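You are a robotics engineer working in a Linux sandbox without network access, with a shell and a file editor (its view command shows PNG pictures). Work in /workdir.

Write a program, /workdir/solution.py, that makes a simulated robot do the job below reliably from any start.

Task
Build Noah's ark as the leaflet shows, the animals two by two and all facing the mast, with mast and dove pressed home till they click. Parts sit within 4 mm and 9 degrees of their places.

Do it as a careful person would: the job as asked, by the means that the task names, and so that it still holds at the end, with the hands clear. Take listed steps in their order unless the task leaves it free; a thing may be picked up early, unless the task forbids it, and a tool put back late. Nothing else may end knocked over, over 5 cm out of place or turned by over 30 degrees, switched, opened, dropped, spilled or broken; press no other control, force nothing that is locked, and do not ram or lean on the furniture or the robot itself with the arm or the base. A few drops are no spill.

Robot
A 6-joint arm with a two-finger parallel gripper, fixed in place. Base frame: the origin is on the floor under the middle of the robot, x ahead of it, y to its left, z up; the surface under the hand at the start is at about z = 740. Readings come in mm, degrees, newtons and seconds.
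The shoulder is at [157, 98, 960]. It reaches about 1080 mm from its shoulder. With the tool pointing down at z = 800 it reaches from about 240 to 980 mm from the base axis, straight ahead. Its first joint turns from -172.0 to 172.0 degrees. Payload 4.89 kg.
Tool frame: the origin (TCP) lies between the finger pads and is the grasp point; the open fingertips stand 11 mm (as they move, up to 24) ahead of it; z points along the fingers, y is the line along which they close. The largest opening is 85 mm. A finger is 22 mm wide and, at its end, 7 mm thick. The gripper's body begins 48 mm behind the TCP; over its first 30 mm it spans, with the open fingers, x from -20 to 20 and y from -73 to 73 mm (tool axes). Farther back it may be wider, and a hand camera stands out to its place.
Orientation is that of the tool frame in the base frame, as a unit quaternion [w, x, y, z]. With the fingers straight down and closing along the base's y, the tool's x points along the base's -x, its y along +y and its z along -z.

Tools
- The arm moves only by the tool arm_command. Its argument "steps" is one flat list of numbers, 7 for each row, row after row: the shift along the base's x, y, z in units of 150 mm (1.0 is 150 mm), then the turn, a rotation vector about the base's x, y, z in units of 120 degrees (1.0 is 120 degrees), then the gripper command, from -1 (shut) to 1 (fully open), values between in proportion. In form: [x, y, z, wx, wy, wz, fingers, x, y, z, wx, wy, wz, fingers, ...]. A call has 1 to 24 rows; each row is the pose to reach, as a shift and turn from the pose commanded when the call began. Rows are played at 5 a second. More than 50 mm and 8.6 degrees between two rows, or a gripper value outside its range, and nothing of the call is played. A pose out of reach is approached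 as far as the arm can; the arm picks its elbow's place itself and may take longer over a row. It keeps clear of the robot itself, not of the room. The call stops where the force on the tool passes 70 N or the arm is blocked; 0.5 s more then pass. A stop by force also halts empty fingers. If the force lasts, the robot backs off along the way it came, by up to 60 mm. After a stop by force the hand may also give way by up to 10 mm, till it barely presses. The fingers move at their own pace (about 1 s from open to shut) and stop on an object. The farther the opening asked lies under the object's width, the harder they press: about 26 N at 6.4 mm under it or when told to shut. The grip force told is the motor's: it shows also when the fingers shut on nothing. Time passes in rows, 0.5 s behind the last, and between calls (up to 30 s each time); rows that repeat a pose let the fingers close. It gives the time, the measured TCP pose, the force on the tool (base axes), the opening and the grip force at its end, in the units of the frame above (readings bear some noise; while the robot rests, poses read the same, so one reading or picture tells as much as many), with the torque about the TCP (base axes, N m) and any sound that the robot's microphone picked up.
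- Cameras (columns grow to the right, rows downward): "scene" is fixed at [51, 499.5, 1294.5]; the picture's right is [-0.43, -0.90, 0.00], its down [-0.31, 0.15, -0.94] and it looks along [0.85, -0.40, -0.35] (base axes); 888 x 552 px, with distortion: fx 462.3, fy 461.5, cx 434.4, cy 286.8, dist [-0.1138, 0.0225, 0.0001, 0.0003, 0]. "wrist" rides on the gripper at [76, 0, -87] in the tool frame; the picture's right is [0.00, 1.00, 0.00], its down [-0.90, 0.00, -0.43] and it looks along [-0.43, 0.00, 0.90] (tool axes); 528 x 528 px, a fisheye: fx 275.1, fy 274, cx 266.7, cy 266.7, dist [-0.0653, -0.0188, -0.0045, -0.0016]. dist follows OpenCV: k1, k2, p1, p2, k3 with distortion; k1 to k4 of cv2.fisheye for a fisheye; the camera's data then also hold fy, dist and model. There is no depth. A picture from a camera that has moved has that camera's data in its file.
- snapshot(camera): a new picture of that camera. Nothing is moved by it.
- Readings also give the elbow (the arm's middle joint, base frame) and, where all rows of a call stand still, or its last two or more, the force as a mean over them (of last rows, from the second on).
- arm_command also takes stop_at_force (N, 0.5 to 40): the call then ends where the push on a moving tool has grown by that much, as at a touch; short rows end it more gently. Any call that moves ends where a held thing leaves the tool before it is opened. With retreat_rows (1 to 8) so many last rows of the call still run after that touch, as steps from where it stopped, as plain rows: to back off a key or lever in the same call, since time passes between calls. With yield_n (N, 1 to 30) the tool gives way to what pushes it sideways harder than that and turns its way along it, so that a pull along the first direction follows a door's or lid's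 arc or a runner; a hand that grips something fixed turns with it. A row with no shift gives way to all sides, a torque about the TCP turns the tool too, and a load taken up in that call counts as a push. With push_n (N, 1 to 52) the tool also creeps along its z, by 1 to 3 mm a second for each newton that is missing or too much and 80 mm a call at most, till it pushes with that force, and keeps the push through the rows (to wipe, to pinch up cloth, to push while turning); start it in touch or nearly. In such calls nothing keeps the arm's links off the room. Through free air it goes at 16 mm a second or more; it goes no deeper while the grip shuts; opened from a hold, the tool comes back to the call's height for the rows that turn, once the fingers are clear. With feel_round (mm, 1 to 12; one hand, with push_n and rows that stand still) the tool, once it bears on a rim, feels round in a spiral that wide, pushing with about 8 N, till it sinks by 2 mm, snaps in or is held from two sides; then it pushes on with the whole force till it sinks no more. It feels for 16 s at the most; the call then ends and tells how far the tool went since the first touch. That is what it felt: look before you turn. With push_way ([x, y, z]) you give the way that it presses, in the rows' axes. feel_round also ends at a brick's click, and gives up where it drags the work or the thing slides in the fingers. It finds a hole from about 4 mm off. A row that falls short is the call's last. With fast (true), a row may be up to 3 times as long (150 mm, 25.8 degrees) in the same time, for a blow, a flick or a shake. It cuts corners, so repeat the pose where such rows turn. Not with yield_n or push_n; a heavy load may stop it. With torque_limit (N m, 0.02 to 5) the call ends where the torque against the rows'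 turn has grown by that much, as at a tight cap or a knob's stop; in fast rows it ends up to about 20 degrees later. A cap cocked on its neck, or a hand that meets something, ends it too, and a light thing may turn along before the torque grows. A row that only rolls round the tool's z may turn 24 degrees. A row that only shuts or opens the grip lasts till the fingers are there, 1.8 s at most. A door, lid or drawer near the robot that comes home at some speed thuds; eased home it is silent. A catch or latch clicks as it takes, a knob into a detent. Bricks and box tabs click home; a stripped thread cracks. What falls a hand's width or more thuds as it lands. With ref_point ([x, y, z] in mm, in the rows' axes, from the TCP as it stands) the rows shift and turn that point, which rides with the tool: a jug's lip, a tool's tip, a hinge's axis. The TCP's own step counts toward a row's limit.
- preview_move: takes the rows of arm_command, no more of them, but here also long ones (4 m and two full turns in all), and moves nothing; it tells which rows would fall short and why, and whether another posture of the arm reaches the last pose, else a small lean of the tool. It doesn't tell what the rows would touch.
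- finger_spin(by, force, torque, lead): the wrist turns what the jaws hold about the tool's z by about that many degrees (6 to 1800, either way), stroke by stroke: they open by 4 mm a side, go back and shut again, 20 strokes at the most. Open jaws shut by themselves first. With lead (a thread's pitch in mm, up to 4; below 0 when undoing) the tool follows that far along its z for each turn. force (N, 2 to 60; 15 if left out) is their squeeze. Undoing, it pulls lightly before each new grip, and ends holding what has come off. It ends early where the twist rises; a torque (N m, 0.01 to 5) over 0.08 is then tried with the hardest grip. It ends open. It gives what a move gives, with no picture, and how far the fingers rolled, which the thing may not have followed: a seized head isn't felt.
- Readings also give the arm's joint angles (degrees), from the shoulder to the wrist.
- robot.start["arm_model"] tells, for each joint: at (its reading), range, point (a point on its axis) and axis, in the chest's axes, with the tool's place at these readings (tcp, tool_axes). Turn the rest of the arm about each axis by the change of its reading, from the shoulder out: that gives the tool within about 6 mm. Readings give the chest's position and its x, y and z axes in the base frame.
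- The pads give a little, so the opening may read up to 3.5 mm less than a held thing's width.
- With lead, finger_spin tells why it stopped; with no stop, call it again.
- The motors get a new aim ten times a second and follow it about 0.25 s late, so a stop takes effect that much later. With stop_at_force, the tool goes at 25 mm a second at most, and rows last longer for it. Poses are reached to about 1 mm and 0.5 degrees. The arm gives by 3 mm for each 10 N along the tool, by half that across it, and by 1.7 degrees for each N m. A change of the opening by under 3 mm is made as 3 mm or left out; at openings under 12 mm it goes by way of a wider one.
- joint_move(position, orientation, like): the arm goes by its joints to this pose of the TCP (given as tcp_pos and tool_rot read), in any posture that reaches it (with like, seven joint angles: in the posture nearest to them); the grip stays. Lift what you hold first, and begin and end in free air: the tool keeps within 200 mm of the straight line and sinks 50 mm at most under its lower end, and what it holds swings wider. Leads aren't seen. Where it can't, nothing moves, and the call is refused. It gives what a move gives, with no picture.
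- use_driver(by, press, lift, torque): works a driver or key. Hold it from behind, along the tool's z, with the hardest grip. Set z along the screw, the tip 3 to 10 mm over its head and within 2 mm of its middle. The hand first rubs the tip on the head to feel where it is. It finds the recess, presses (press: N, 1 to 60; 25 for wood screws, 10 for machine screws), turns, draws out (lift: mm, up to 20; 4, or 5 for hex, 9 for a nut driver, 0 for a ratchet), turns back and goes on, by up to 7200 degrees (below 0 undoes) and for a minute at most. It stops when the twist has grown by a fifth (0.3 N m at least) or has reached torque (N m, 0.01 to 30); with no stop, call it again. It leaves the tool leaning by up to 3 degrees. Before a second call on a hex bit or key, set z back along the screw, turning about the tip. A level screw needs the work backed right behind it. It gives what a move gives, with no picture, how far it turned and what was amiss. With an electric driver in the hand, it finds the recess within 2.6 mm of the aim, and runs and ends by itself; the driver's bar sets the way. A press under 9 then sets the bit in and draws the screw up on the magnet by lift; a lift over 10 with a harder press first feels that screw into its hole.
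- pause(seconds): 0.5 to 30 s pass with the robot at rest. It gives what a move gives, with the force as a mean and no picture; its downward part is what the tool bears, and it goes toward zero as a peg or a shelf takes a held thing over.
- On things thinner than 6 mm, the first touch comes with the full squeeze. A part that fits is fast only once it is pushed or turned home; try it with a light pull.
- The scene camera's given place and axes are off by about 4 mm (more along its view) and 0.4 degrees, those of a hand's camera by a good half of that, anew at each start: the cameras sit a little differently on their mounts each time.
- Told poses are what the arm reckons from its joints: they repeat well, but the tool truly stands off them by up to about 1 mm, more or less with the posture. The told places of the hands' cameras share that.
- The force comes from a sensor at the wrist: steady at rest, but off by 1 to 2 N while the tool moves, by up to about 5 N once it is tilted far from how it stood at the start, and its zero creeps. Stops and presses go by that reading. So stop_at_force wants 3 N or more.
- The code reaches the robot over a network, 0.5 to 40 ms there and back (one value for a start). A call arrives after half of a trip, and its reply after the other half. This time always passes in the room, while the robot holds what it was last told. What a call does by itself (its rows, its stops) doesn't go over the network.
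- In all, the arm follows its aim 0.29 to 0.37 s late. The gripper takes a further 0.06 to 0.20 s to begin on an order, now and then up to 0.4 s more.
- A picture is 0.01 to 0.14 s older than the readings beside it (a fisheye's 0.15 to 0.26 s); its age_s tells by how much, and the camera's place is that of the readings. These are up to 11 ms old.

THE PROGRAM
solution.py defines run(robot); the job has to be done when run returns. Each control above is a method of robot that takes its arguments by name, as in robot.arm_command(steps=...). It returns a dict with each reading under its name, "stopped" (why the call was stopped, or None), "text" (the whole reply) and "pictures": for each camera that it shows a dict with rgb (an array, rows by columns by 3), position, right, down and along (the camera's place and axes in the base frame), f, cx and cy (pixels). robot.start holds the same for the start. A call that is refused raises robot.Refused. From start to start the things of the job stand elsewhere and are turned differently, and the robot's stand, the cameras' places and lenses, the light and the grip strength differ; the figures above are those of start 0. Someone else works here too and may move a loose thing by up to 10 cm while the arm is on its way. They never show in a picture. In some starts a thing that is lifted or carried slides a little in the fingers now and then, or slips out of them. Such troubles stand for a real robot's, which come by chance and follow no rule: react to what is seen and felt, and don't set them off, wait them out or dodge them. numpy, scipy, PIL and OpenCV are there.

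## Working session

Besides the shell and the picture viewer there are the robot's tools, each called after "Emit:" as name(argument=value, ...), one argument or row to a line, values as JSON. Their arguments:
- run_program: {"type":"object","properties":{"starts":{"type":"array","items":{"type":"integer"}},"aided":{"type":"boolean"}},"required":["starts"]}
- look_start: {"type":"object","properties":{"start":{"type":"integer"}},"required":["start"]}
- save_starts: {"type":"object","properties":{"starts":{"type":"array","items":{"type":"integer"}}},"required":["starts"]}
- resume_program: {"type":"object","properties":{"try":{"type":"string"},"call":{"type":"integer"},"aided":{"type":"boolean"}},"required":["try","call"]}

Start 0 reads:
t: 0.0
tcp_pos: [546.1, -291.5, 1099.9]
tool_rot: [0.001, 0.001, 1.0, -0.001]
wrist_force: [0.0, 0.0, 0.0]
ft_torque: [0.0, 0.0, 0.0]
finger_gap: 85.3
gripper_force: 0.0
joint angles: [-44.6, 8.1, 0.0, 87.6, 95.8, 90.0, -44.5]
elbow: [108.1, -37.0, 1381.0]
chest position: [-0.1, 0.1, 960.1]
chest axes: [[1.0, -0.0004, 0.0], [0.0004, 1.0, 0.0], [0.0, 0.0, 1.0]]
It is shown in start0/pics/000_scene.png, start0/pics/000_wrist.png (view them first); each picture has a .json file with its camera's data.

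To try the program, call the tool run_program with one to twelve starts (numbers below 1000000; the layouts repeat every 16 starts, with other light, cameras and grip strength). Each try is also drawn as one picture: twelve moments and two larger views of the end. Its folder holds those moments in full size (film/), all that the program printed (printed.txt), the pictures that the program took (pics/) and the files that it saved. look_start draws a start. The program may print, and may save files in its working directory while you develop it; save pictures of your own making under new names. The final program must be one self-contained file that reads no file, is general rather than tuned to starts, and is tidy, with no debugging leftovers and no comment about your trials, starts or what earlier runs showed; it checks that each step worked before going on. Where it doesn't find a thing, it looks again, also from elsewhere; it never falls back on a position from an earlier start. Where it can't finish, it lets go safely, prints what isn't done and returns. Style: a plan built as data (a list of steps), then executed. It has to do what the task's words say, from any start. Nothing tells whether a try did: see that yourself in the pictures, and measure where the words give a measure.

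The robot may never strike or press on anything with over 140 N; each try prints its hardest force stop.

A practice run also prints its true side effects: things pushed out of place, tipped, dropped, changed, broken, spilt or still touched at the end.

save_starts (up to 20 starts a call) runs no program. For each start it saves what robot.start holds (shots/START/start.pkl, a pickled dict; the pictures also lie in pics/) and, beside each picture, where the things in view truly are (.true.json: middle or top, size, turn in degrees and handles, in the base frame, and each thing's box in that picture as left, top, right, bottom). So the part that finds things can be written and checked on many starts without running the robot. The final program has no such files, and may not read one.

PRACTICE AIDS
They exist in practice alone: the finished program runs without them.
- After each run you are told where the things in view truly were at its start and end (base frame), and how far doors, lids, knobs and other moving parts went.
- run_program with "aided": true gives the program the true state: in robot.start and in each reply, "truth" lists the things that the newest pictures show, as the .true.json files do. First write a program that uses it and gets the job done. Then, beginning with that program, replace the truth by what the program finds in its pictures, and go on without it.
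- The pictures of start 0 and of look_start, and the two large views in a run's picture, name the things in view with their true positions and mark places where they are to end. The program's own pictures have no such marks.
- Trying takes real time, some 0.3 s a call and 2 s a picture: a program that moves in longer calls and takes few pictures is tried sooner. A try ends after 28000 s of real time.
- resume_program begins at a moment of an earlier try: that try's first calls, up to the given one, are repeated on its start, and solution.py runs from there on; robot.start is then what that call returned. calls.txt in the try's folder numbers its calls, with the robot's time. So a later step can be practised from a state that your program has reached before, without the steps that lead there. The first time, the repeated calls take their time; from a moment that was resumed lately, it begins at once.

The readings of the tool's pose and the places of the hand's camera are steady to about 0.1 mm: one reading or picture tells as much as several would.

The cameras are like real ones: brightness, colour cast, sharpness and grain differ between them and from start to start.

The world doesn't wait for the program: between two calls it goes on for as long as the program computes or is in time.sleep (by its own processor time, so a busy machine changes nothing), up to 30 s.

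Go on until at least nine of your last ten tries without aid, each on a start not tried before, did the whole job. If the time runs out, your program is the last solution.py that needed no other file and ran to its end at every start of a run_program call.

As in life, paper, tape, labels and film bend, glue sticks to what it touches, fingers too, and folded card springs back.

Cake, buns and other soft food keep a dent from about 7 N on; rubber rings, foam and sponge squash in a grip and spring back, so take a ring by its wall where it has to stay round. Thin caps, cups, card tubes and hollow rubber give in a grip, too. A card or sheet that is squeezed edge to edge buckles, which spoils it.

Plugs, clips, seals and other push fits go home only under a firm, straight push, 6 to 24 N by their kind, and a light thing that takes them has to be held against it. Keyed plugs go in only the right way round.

```bash
cd /workdir; ls -laR . | head -50; cat start0/pics/*.json; nproc; free -g; python3 -c "import cv2, scipy, numpy, sys; print(cv2.__version__, scipy.__version__, numpy.__version__, sys.version)"; pip list 2>/dev/null
```

```text
.:
total 16
drwxr-xr-x  4 agent agent 4096 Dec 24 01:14 .
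drwxr-xr-x 22 root  root  4096 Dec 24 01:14 ..
drwxr-xr-x  2 agent agent 4096 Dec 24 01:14 pics
drwxr-xr-x  3 agent agent 4096 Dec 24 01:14 start0

./pics:
total 8
drwxr-xr-x 2 agent agent 4096 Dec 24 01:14 .
drwxr-xr-x 4 agent agent 4096 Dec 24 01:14 ..

./start0:
total 12
drwxr-xr-x 3 agent agent 4096 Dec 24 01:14 .
drwxr-xr-x 4 agent agent 4096 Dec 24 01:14 ..
drwxr-xr-x 2 agent agent 4096 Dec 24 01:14 pics

./start0/pics:
total 1156
drwxr-xr-x 2 agent agent   4096 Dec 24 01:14 .
drwxr-xr-x 3 agent agent   4096 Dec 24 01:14 ..
-rw-r--r-- 1 agent agent    272 Jan  1  1970 000_scene.json
-rw-r--r-- 1 agent agent 798697 Jan  1  1970 000_scene.png
-rw-r--r-- 1 agent agent    271 Jan  1  1970 000_wrist.json
-rw-r--r-- 1 agent agent 364875 Jan  1  1970 000_wrist.png
{"position": [51.0, 499.5, 1294.5], "right": [-0.4262, -0.9046, 0.0], "down": [-0.314, 0.148, -0.9378], "along": [0.8484, -0.3997, -0.3471], "f": 462.3, "cx": 434.4, "cy": 286.8, "fy": 461.5, "dist": [-0.1138, 0.0225, 0.0001, 0.0003, 0], "model": "radial", "age_s": 0.075}{"position": [470.9, -291.2, 1186.4], "right": [0.0018, 1.0, 0.0], "down": [0.9025, -0.0017, 0.4306], "along": [0.4306, -0.0008, -0.9025], "f": 275.1, "cx": 266.7, "cy": 266.7, "fy": 274.0, "dist": [-0.0653, -0.0188, -0.0045, -0.0016], "model": "fisheye", "age_s": 0.174}2
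               total        used        free      shared  buff/cache   available
Mem:               3           0           3           0           0           3
Swap:              0           0           0
4.12.0 1.16.1 2.3.5 3.13.15 (main, Aug  5 2026, 12:25:43) [GCC 15.3.0]
```

View /workdir/start0/pics/000_scene.png

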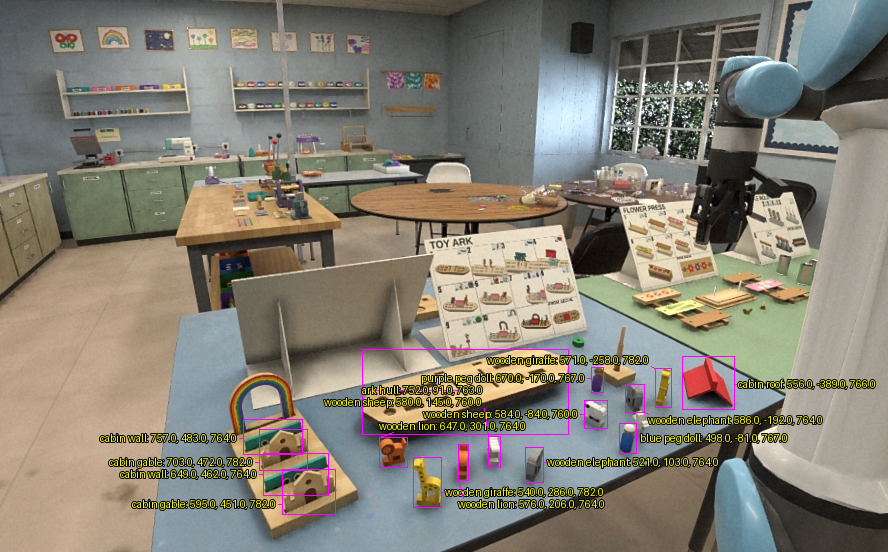

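View /workdir/start0/pics/000_wrist.png

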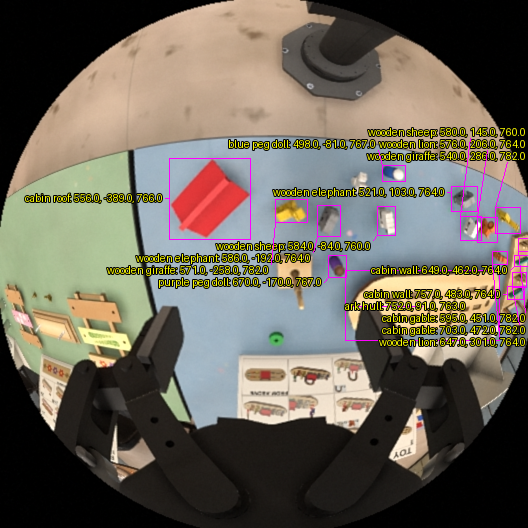

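Emit:
save_starts(
  starts=[0,1,2,3,4,5,6,7,8,9,10,11,12,13,14,15],
)

```text
shots/0: start.pkl, pics/000_scene.true.json, pics/000_wrist.true.json
shots/1: start.pkl, pics/000_scene.true.json, pics/000_wrist.true.json
shots/2: start.pkl, pics/000_scene.true.json, pics/000_wrist.true.json
shots/3: start.pkl, pics/000_scene.true.json, pics/000_wrist.true.json
shots/4: start.pkl, pics/000_scene.true.json, pics/000_wrist.true.json
shots/5: start.pkl, pics/000_scene.true.json, pics/000_wrist.true.json
shots/6: start.pkl, pics/000_scene.true.json, pics/000_wrist.true.json
shots/7: start.pkl, pics/000_scene.true.json, pics/000_wrist.true.json
shots/8: start.pkl, pics/000_scene.true.json, pics/000_wrist.true.json
shots/9: start.pkl, pics/000_scene.true.json, pics/000_wrist.true.json
shots/10: start.pkl, pics/000_scene.true.json, pics/000_wrist.true.json
shots/11: start.pkl, pics/000_scene.true.json, pics/000_wrist.true.json
shots/12: start.pkl, pics/000_scene.true.json, pics/000_wrist.true.json
shots/13: start.pkl, pics/000_scene.true.json, pics/000_wrist.true.json
shots/14: start.pkl, pics/000_scene.true.json, pics/000_wrist.true.json
shots/15: start.pkl, pics/000_scene.true.json, pics/000_wrist.true.json
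```

```bash
cd /workdir; ls -R shots/0; cat shots/0/pics/000_scene.true.json; echo; cat shots/0/pics/000_wrist.true.json; python3 -c "
import pickle
s=pickle.load(open('shots/0/start.pkl','rb'))
for k,v in s.items():
    if k!='pictures': print(k,v)
for k,v in s['pictures'].items():
    print(k,{a:b for a,b in v.items() if a!='rgb'})
"
```

```text
shots/0:
pics
start.pkl

shots/0/pics:
000_scene.json
000_scene.png
000_scene.true.json
000_wrist.json
000_wrist.png
000_wrist.true.json
{"time_s": 0.0, "things": [{"name": "ark hull", "centre": [752.0, 91.0, 763.0], "size": [464.0, 144.0, 46.0], "yaw": -89.0, "tilt": 0, "foot_top_z": [740.0, 786.0], "box": [362, 349, 568, 434]}, {"name": "cabin gable", "centre": [595.0, 451.0, 782.0], "size": [76.0, 6.0, 74.0], "yaw": -79.0, "tilt": 0, "foot_top_z": [745.0, 819.0], "box": [282, 469, 335, 514]}, {"name": "cabin wall", "centre": [649.0, 462.0, 764.0], "size": [100.0, 6.0, 39.0], "yaw": -79.0, "tilt": 0, "foot_top_z": [745.0, 784.0], "box": [263, 453, 328, 495]}, {"name": "cabin gable", "centre": [703.0, 472.0, 782.0], "size": [76.0, 6.0, 74.0], "yaw": -79.0, "tilt": 0, "foot_top_z": [745.0, 819.0], "box": [259, 429, 307, 470]}, {"name": "cabin wall", "centre": [757.0, 483.0, 764.0], "size": [100.0, 6.0, 39.0], "yaw": -79.0, "tilt": 0, "foot_top_z": [745.0, 784.0], "box": [243, 419, 302, 454]}, {"name": "cabin roof", "centre": [556.0, -389.0, 766.0], "size": [108.0, 88.0, 53.0], "yaw": 134.0, "tilt": 0, "foot_top_z": [740.0, 793.0], "box": [682, 356, 734, 409]}, {"name": "wooden sheep", "centre": [584.0, -84.0, 760.0], "size": [40.0, 14.0, 40.0], "yaw": 16.0, "tilt": 0, "foot_top_z": [740.0, 780.0], "box": [584, 400, 607, 428]}, {"name": "wooden giraffe", "centre": [540.0, 286.0, 782.0], "size": [41.0, 14.0, 84.0], "yaw": 58.0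, "tilt": 0, "foot_top_z": [740.0, 824.0], "box": [413, 457, 441, 507]}, {"name": "wooden lion", "centre": [647.0, 301.0, 764.0], "size": [43.0, 14.0, 48.0], "yaw": 85.0, "tilt": 0, "foot_top_z": [740.0, 787.0], "box": [379, 437, 407, 467]}, {"name": "wooden elephant", "centre": [521.0, 103.0, 764.0], "size": [43.0, 14.0, 48.0], "yaw": 125.0, "tilt": 0, "foot_top_z": [740.0, 788.0], "box": [525, 447, 543, 482]}, {"name": "wooden lion", "centre": [576.0, 206.0, 764.0], "size": [43.0, 14.0, 48.0], "yaw": 149.0, "tilt": 0, "foot_top_z": [740.0, 787.0], "box": [458, 444, 468, 480]}, {"name": "wooden elephant", "centre": [586.0, -192.0, 764.0], "size": [43.0, 14.0, 48.0], "yaw": 160.0, "tilt": 0, "foot_top_z": [740.0, 788.0], "box": [625, 384, 644, 412]}, {"name": "wooden sheep", "centre": [580.0, 145.0, 760.0], "size": [40.0, 14.0, 40.0], "yaw": 157.0, "tilt": 0, "foot_top_z": [740.0, 780.0], "box": [488, 436, 500, 467]}, {"name": "wooden giraffe", "centre": [571.0, -258.0, 782.0], "size": [41.0, 14.0, 84.0], "yaw": 119.0, "tilt": 0, "foot_top_z": [740.0, 824.0], "box": [655, 368, 671, 407]}, {"name": "blue peg doll", "centre": [498.0, -81.0, 767.0], "size": [21.0, 20.0, 54.0], "yaw": 165.0, "tilt": 0, "foot_top_z": [740.0, 794.0], "box": [619, 423, 636, 453]}, {"name": "purple peg doll", "centre": [670.0, -170.0, 767.0], "size": [21.0, 20.0, 54.0], "yaw": 169.0, "tilt": 0, "foot_top_z": [740.0, 794.0], "box": [591, 367, 603, 392]}]}
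{"time_s": 0.0, "things": [{"name": "ark hull", "centre": [752.0, 91.0, 763.0], "size": [464.0, 144.0, 46.0], "yaw": -89.0, "tilt": 0, "foot_top_z": [740.0, 786.0], "box": [345, 270, 499, 340]}, {"name": "cabin gable", "centre": [595.0, 451.0, 782.0], "size": [76.0, 6.0, 74.0], "yaw": -79.0, "tilt": 0, "foot_top_z": [745.0, 819.0], "box": [518, 238, 532, 251]}, {"name": "cabin wall", "centre": [649.0, 462.0, 764.0], "size": [100.0, 6.0, 39.0], "yaw": -79.0, "tilt": 0, "foot_top_z": [745.0, 784.0], "box": [514, 255, 529, 266]}, {"name": "cabin gable", "centre": [703.0, 472.0, 782.0], "size": [76.0, 6.0, 74.0], "yaw": -79.0, "tilt": 0, "foot_top_z": [745.0, 819.0], "box": [512, 272, 526, 287]}, {"name": "cabin wall", "centre": [757.0, 483.0, 764.0], "size": [100.0, 6.0, 39.0], "yaw": -79.0, "tilt": 0, "foot_top_z": [745.0, 784.0], "box": [507, 286, 524, 299]}, {"name": "cabin roof", "centre": [556.0, -389.0, 766.0], "size": [108.0, 88.0, 53.0], "yaw": 134.0, "tilt": 0, "foot_top_z": [740.0, 793.0], "box": [169, 158, 250, 239]}, {"name": "wooden sheep", "centre": [584.0, -84.0, 760.0], "size": [40.0, 14.0, 40.0], "yaw": 16.0, "tilt": 0, "foot_top_z": [740.0, 780.0], "box": [377, 206, 395, 235]}, {"name": "wooden giraffe", "centre": [540.0, 286.0, 782.0], "size": [41.0, 14.0, 84.0], "yaw": 58.0, "tilt": 0, "foot_top_z": [740.0, 824.0], "box": [495, 207, 520, 233]}, {"name": "wooden lion", "centre": [647.0, 301.0, 764.0], "size": [43.0, 14.0, 48.0], "yaw": 85.0, "tilt": 0, "foot_top_z": [740.0, 787.0], "box": [492, 251, 507, 264]}, {"name": "wooden elephant", "centre": [521.0, 103.0, 764.0], "size": [43.0, 14.0, 48.0], "yaw": 125.0, "tilt": 0, "foot_top_z": [740.0, 788.0], "box": [451, 186, 477, 211]}, {"name": "wooden lion", "centre": [576.0, 206.0, 764.0], "size": [43.0, 14.0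, 48.0], "yaw": 149.0, "tilt": 0, "foot_top_z": [740.0, 787.0], "box": [477, 217, 497, 242]}, {"name": "wooden elephant", "centre": [586.0, -192.0, 764.0], "size": [43.0, 14.0, 48.0], "yaw": 160.0, "tilt": 0, "foot_top_z": [740.0, 788.0], "box": [317, 205, 340, 236]}, {"name": "wooden sheep", "centre": [580.0, 145.0, 760.0], "size": [40.0, 14.0, 40.0], "yaw": 157.0, "tilt": 0, "foot_top_z": [740.0, 780.0], "box": [460, 216, 481, 240]}, {"name": "wooden giraffe", "centre": [571.0, -258.0, 782.0], "size": [41.0, 14.0, 84.0], "yaw": 119.0, "tilt": 0, "foot_top_z": [740.0, 824.0], "box": [275, 199, 307, 222]}, {"name": "blue peg doll", "centre": [498.0, -81.0, 767.0], "size": [21.0, 20.0, 54.0], "yaw": 165.0, "tilt": 0, "foot_top_z": [740.0, 794.0], "box": [382, 165, 405, 181]}, {"name": "purple peg doll", "centre": [670.0, -170.0, 767.0], "size": [21.0, 20.0, 54.0], "yaw": 169.0, "tilt": 0, "foot_top_z": [740.0, 794.0], "box": [328, 255, 346, 277]}]}stopped None
text t: 0.0
tcp_pos: [546.1, -291.5, 1099.9]
tool_rot: [0.001, 0.001, 1.0, -0.001]
wrist_force: [0.0, 0.0, 0.0]
ft_torque: [0.0, 0.0, 0.0]
finger_gap: 85.3
gripper_force: 0.0
joint angles: [-44.6, 8.1, 0.0, 87.6, 95.8, 90.0, -44.5]
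elbow: [108.1, -37.0, 1381.0]
chest position: [-0.1, 0.1, 960.1]
chest axes: [[1.0, -0.0004, 0.0], [0.0004, 1.0, 0.0], [0.0, 0.0, 1.0]]
t 0.0
tcp_pos [546.1, -291.5, 1099.9]
tool_rot [0.001, 0.001, 1.0, -0.001]
wrist_force [0.0, 0.0, 0.0]
ft_torque [0.0, 0.0, 0.0]
finger_gap 85.3
gripper_force 0.0
joint angles [-44.6, 8.1, 0.0, 87.6, 95.8, 90.0, -44.5]
elbow [108.1, -37.0, 1381.0]
chest position [-0.1, 0.1, 960.1]
chest axes [[1.0, -0.0004, 0.0], [0.0004, 1.0, 0.0], [0.0, 0.0, 1.0]]
arm_model {'at': [-44.6, 8.13, 0.0, 87.59, 95.81, 90.0, -44.53], 'range': [[-170.0, 170.0], [-95.0, 112.0], [0.0, 0.0], [2.0, 164.0], [-66.0, 273.0], [-170.0, 170.0], [-175.0, 175.0]], 'point': [[60.0, 0.0, 0.0], [156.9, 98.3, 0.0], [156.9, 98.3, 0.0], [107.7, -37.2, 420.7], [385.5, -311.1, 381.7], [474.6, -220.6, 381.7], [545.9, -291.0, 281.8]], 'axis': [[0.0, 0.0, 1.0], [0.7021, 0.7121, 0.0], [0.0, 0.0, 0.0], [0.7021, 0.7121, 0.0], [-0.7021, -0.7121, 0.0], [-0.7121, 0.7021, -0.0016], [0.0011, -0.0011, -1.0]], 'slides': [False, False, False, False, False, False, False], 'tcp': [546.1, -291.1, 139.8], 'tool_axes': [[-1.0, 0.0011, -0.0011], [0.0011, 1.0, -0.0011], [0.0011, -0.0011, -1.0]]}
scene {'position': array([  51. ,  499.5, 1294.5]), 'right': array([-0.4262, -0.9046,  0.    ]), 'down': array([-0.314 ,  0.148 , -0.9378]), 'along': array([ 0.8484, -0.3997, -0.3471]), 'f': 462.3, 'cx': 434.4, 'cy': 286.8, 'fy': 461.5, 'dist': array([-1.138e-01,  2.250e-02,  1.000e-04,  3.000e-04,  0.000e+00]), 'model': 'radial', 'age_s': 0.075}
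wrist {'position': array([ 470.9, -291.2, 1186.4]), 'right': array([0.0018, 1.    , 0.    ]), 'down': array([ 0.9025, -0.0017,  0.4306]), 'along': array([ 4.306e-01, -8.000e-04, -9.025e-01]), 'f': 275.1, 'cx': 266.7, 'cy': 266.7, 'fy': 274.0, 'dist': array([-0.0653, -0.0188, -0.0045, -0.0016]), 'model': 'fisheye', 'age_s': 0.174}
```

View /workdir/shots/0/pics/000_scene.png

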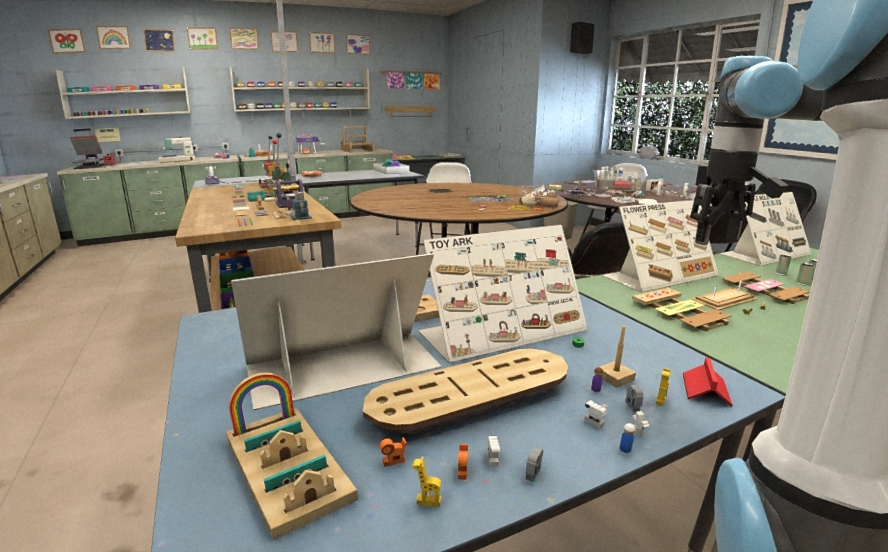

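```bash
cd /workdir; mkdir -p v; python3 -c "
import pickle, cv2, numpy as np, json
for g in range(4):
    ims=[]
    for i in range(4*g,4*g+4):
        s=pickle.load(open(f'shots/{i}/start.pkl','rb'))
        im=s['pictures']['scene']['rgb'][:,:,::-1].copy()
        p=s['pictures']['scene']; w=s['pictures']['wrist']
        print(i,im.shape,s['tcp_pos'],s['tool_rot'],s['chest position'],s['chest axes'][0],p['position'],p['along'],p['f'],w['f'],w['rgb'].shape,w['position']-s['tcp_pos'], s['joint angles'])
        ims.append(cv2.resize(im,(888,552)))
    cv2.imwrite(f'v/m{g}.png',np.vstack([np.hstack(ims[:2]),np.hstack(ims[2:])]))
names=set()
for i in range(16):
    for c in ('scene','wrist'):
        for t in json.load(open(f'shots/{i}/pics/000_{c}.true.json'))['things']:
            names.add((t['name'],tuple(t['size']),tuple(t['foot_top_z'])))
            if t['name']=='ark hull' and c=='scene': print(i,t)
for n in sorted(names): print(n)
"
```

```text
0 (552, 888, 3) [546.1, -291.5, 1099.9] [0.001, 0.001, 1.0, -0.001] [-0.1, 0.1, 960.1] [1.0, -0.0004, 0.0] [  51.   499.5 1294.5] [ 0.8484 -0.3997 -0.3471] 462.3 275.1 (528, 528, 3) [-75.2   0.3  86.5] [-44.6, 8.1, 0.0, 87.6, 95.8, 90.0, -44.5]
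1 (552, 888, 3) [555.5, -74.4, 1069.6] [0.0, 0.0, 1.0, 0.0] [0.1, 0.0, 960.0] [1.0, 0.0, 0.0] [  50.6  649.2 1294.3] [ 0.5139 -0.6378 -0.5737] 473.6 275.1 (528, 528, 3) [-75.6   1.   86.3] [-24.0, -0.3, 0.0, 101.1, 100.8, 90.0, -24.0]
2 (552, 888, 3) [380.9, 378.1, 1081.7] [0.0, 0.0, 1.0, 0.0] [-0.1, -0.0, 959.9] [1.0, 0.0, 0.0] [  50.7 -649.2 1454.3] [ 0.6041  0.5902 -0.5355] 530.6 275.1 (528, 528, 3) [-75.5  -0.7  86.6] [34.0, -1.3, 0.0, 100.3, 99.0, 90.0, 34.0]
3 (552, 888, 3) [579.4, -169.2, 1013.1] [0.0, -0.001, 1.0, 0.0] [0.1, -0.0, 960.2] [1.0, 0.0002, 0.0] [ 220.7  648.3 1452.6] [ 0.2201 -0.5749 -0.7881] 428.8 275.1 (528, 528, 3) [-74.7   0.5  86.4] [-32.3, 7.9, 0.0, 100.8, 108.7, 90.0, -32.3]
4 (552, 888, 3) [583.5, 96.4, 1026.6] [-0.001, 0.0, 1.0, 0.0] [0.0, -0.1, 960.0] [1.0, 0.0002, 0.0] [  50.1  649.3 1454. ] [ 0.0684 -0.5858 -0.8076] 477.6 275.1 (528, 528, 3) [-76.4  -0.3  86.4] [-4.1, 5.5, 0.0, 101.5, 106.9, 90.0, -4.1]
5 (552, 888, 3) [403.4, 458.5, 1021.4] [-0.001, 0.0, 1.0, 0.001] [-0.2, -0.1, 960.0] [1.0, 0.0002, 0.0] [  50.8  500.4 1294.1] [ 0.6284  0.3102 -0.7134] 378.3 275.1 (528, 528, 3) [-76.3  -0.2  86.8] [39.6, 11.1, 0.0, 95.7, 106.8, 89.9, 39.6]
6 (552, 888, 3) [541.0, 145.5, 1104.6] [0.001, 0.0, 1.0, -0.001] [0.2, -0.1, 960.1] [1.0, 0.0002, 0.0] [  50.9  500.4 1454.2] [ 0.7307  0.3001 -0.6132] 382.6 275.1 (528, 528, 3) [-75.4   1.   86.5] [1.4, -0.8, 0.0, 96.4, 95.7, 90.1, 1.3]
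7 (552, 888, 3) [542.8, -38.3, 1021.6] [0.0, -0.001, 1.0, 0.0] [0.0, 0.0, 959.9] [1.0, 0.0002, 0.0] [  50.7  499.8 1454. ] [ 0.5885 -0.208  -0.7813] 511.5 275.1 (528, 528, 3) [-76.2   0.5  86.6] [-20.6, -1.0, 0.0, 109.0, 108.1, 90.0, -20.7]
8 (552, 888, 3) [438.4, -83.7, 1034.8] [0.0, 0.0, 1.0, 0.0] [-0.1, -0.1, 960.1] [1.0, 0.0, 0.0] [ 399.5  648.7 1453.3] [-0.2432 -0.5766 -0.78  ] 450.6 275.1 (528, 528, 3) [-75.9  -0.3  86.2] [-32.7, -16.0, 0.0, 119.6, 103.5, 90.0, -32.7]
9 (552, 888, 3) [418.0, -149.6, 1066.8] [0.001, 0.001, 1.0, -0.001] [-0.1, -0.1, 960.1] [1.0, -0.0004, 0.0] [ 399.8  649.2 1454. ] [-0.1942 -0.6365 -0.7465] 417.5 275.1 (528, 528, 3) [-75.6   0.9  86.5] [-42.9, -17.0, 0.0, 115.5, 98.5, 90.0, -42.9]
10 (552, 888, 3) [529.2, -305.5, 1077.4] [0.0, 0.001, 1.0, 0.0] [0.0, -0.1, 960.0] [1.0, 0.0002, 0.0] [ 220.7  499.6 1294.1] [ 0.621  -0.2815 -0.7316] 392.0 275.1 (528, 528, 3) [-75.8  -0.8  86.6] [-46.9, 7.7, 0.0, 91.4, 99.0, 90.0, -46.9]
11 (552, 888, 3) [519.9, 219.5, 1029.5] [0.0, 0.0, 1.0, 0.0] [-0.0, 0.1, 960.2] [1.0, 0.0, 0.0] [ 399.7  649.3 1294. ] [-0.2612 -0.5275 -0.8084] 360.0 275.1 (528, 528, 3) [-75.9   0.4  86.9] [10.3, 2.2, 0.0, 104.6, 106.7, 90.0, 10.3]
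12 (552, 888, 3) [216.8, 525.3, 1056.5] [0.0, -0.001, 1.0, 0.0] [-0.0, -0.0, 960.0] [1.0, 0.0, 0.0] [  50.5 -648.9 1454.8] [ 0.4512  0.8762 -0.1694] 491.1 275.1 (528, 528, 3) [-75.2  -0.6  86.5] [59.2, 6.6, 0.0, 95.8, 102.4, 90.0, 59.2]
13 (552, 888, 3) [537.2, 159.6, 1060.1] [-0.001, 0.0, 1.0, 0.002] [0.0, -0.2, 960.0] [1.0, 0.0002, 0.0] [ 220.6  499.6 1453.9] [ 0.448  -0.2988 -0.8426] 483.6 275.1 (528, 528, 3) [-75.1   0.4  86.8] [2.9, 0.2, 0.0, 101.9, 102.1, 89.8, 2.9]
14 (552, 888, 3) [310.5, 354.4, 1053.3] [0.0, -0.001, 1.0, 0.0] [-0.1, 0.1, 960.0] [1.0, 0.0002, 0.0] [ 399.7  649.5 1293.9] [-0.196  -0.4666 -0.8625] 360.0 275.1 (528, 528, 3) [-76.2  -0.8  86.4] [36.8, -9.5, 0.0, 111.9, 102.4, 90.0, 36.7]
15 (552, 888, 3) [560.8, 5.5, 1084.8] [0.0, 0.0, 1.0, 0.0] [-0.0, -0.1, 960.0] [1.0, 0.0, 0.0] [  50.4  649.3 1454.1] [ 0.3127 -0.5875 -0.7464] 473.8 275.1 (528, 528, 3) [-75.6  -0.6  86.5] [-14.9, -0.7, 0.0, 99.3, 98.6, 90.0, -14.9]
0 {'name': 'ark hull', 'centre': [752.0, 91.0, 763.0], 'size': [464.0, 144.0, 46.0], 'yaw': -89.0, 'tilt': 0, 'foot_top_z': [740.0, 786.0], 'box': [362, 349, 568, 434]}
1 {'name': 'ark hull', 'centre': [767.0, 189.0, 763.0], 'size': [464.0, 144.0, 46.0], 'yaw': -41.0, 'tilt': 0, 'foot_top_z': [740.0, 786.0], 'box': [260, 214, 344, 345]}
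2 {'name': 'ark hull', 'centre': [654.0, 338.0, 763.0], 'size': [464.0, 144.0, 46.0], 'yaw': -43.0, 'tilt': 0, 'foot_top_z': [740.0, 786.0], 'box': [225, 251, 413, 296]}
3 {'name': 'ark hull', 'centre': [656.0, 327.0, 763.0], 'size': [464.0, 144.0, 46.0], 'yaw': -47.0, 'tilt': 0, 'foot_top_z': [740.0, 786.0], 'box': [238, 234, 341, 425]}
4 {'name': 'ark hull', 'centre': [639.0, 350.0, 763.0], 'size': [464.0, 144.0, 46.0], 'yaw': -45.0, 'tilt': 0, 'foot_top_z': [740.0, 786.0], 'box': [48, 258, 188, 472]}
5 {'name': 'ark hull', 'centre': [754.0, 369.0, 763.0], 'size': [464.0, 144.0, 46.0], 'yaw': -43.0, 'tilt': 0, 'foot_top_z': [740.0, 786.0], 'box': [542, 222, 723, 310]}
6 {'name': 'ark hull', 'centre': [714.0, 467.0, 763.0], 'size': [464.0, 144.0, 46.0], 'yaw': -45.0, 'tilt': 0, 'foot_top_z': [740.0, 786.0], 'box': [467, 318, 637, 408]}
7 {'name': 'ark hull', 'centre': [679.0, 291.0, 763.0], 'size': [464.0, 144.0, 46.0], 'yaw': -45.0, 'tilt': 0, 'foot_top_z': [740.0, 786.0], 'box': [342, 157, 497, 329]}
8 {'name': 'ark hull', 'centre': [794.0, -65.0, 763.0], 'size': [464.0, 144.0, 46.0], 'yaw': -90.0, 'tilt': 0, 'foot_top_z': [740.0, 786.0], 'box': [72, 226, 157, 407]}
9 {'name': 'ark hull', 'centre': [843.0, 63.0, 763.0], 'size': [464.0, 144.0, 46.0], 'yaw': -87.0, 'tilt': 0, 'foot_top_z': [740.0, 786.0], 'box': [81, 270, 181, 464]}
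10 {'name': 'ark hull', 'centre': [714.0, 255.0, 763.0], 'size': [464.0, 144.0, 46.0], 'yaw': -45.0, 'tilt': 0, 'foot_top_z': [740.0, 786.0], 'box': [369, 197, 502, 360]}
11 {'name': 'ark hull', 'centre': [660.0, 394.0, 763.0], 'size': [464.0, 144.0, 46.0], 'yaw': -47.0, 'tilt': 0, 'foot_top_z': [740.0, 786.0], 'box': [71, 347, 338, 543]}
12 {'name': 'ark hull', 'centre': [650.0, 359.0, 763.0], 'size': [464.0, 144.0, 46.0], 'yaw': -46.0, 'tilt': 0, 'foot_top_z': [740.0, 786.0], 'box': [382, 440, 555, 499]}
13 {'name': 'ark hull', 'centre': [792.0, 399.0, 763.0], 'size': [464.0, 144.0, 46.0], 'yaw': -46.0, 'tilt': 0, 'foot_top_z': [740.0, 786.0], 'box': [222, 149, 367, 357]}
14 {'name': 'ark hull', 'centre': [700.0, 343.0, 763.0], 'size': [464.0, 144.0, 46.0], 'yaw': -48.0, 'tilt': 0, 'foot_top_z': [740.0, 786.0], 'box': [74, 278, 306, 461]}
15 {'name': 'ark hull', 'centre': [665.0, 361.0, 763.0], 'size': [464.0, 144.0, 46.0], 'yaw': -46.0, 'tilt': 0, 'foot_top_z': [740.0, 786.0], 'box': [173, 226, 264, 420]}
('ark hull', (464.0, 144.0, 46.0), (740.0, 786.0))
('blue peg doll', (21.0, 20.0, 54.0), (740.0, 794.0))
('cabin gable', (76.0, 6.0, 74.0), (745.0, 819.0))
('cabin roof', (108.0, 88.0, 53.0), (740.0, 793.0))
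('cabin wall', (100.0, 6.0, 39.0), (745.0, 784.0))
('purple peg doll', (21.0, 20.0, 54.0), (740.0, 794.0))
('wooden elephant', (43.0, 14.0, 48.0), (740.0, 788.0))
('wooden giraffe', (41.0, 14.0, 84.0), (740.0, 824.0))
('wooden lion', (43.0, 14.0, 48.0), (740.0, 787.0))
('wooden sheep', (40.0, 14.0, 40.0), (740.0, 780.0))
```

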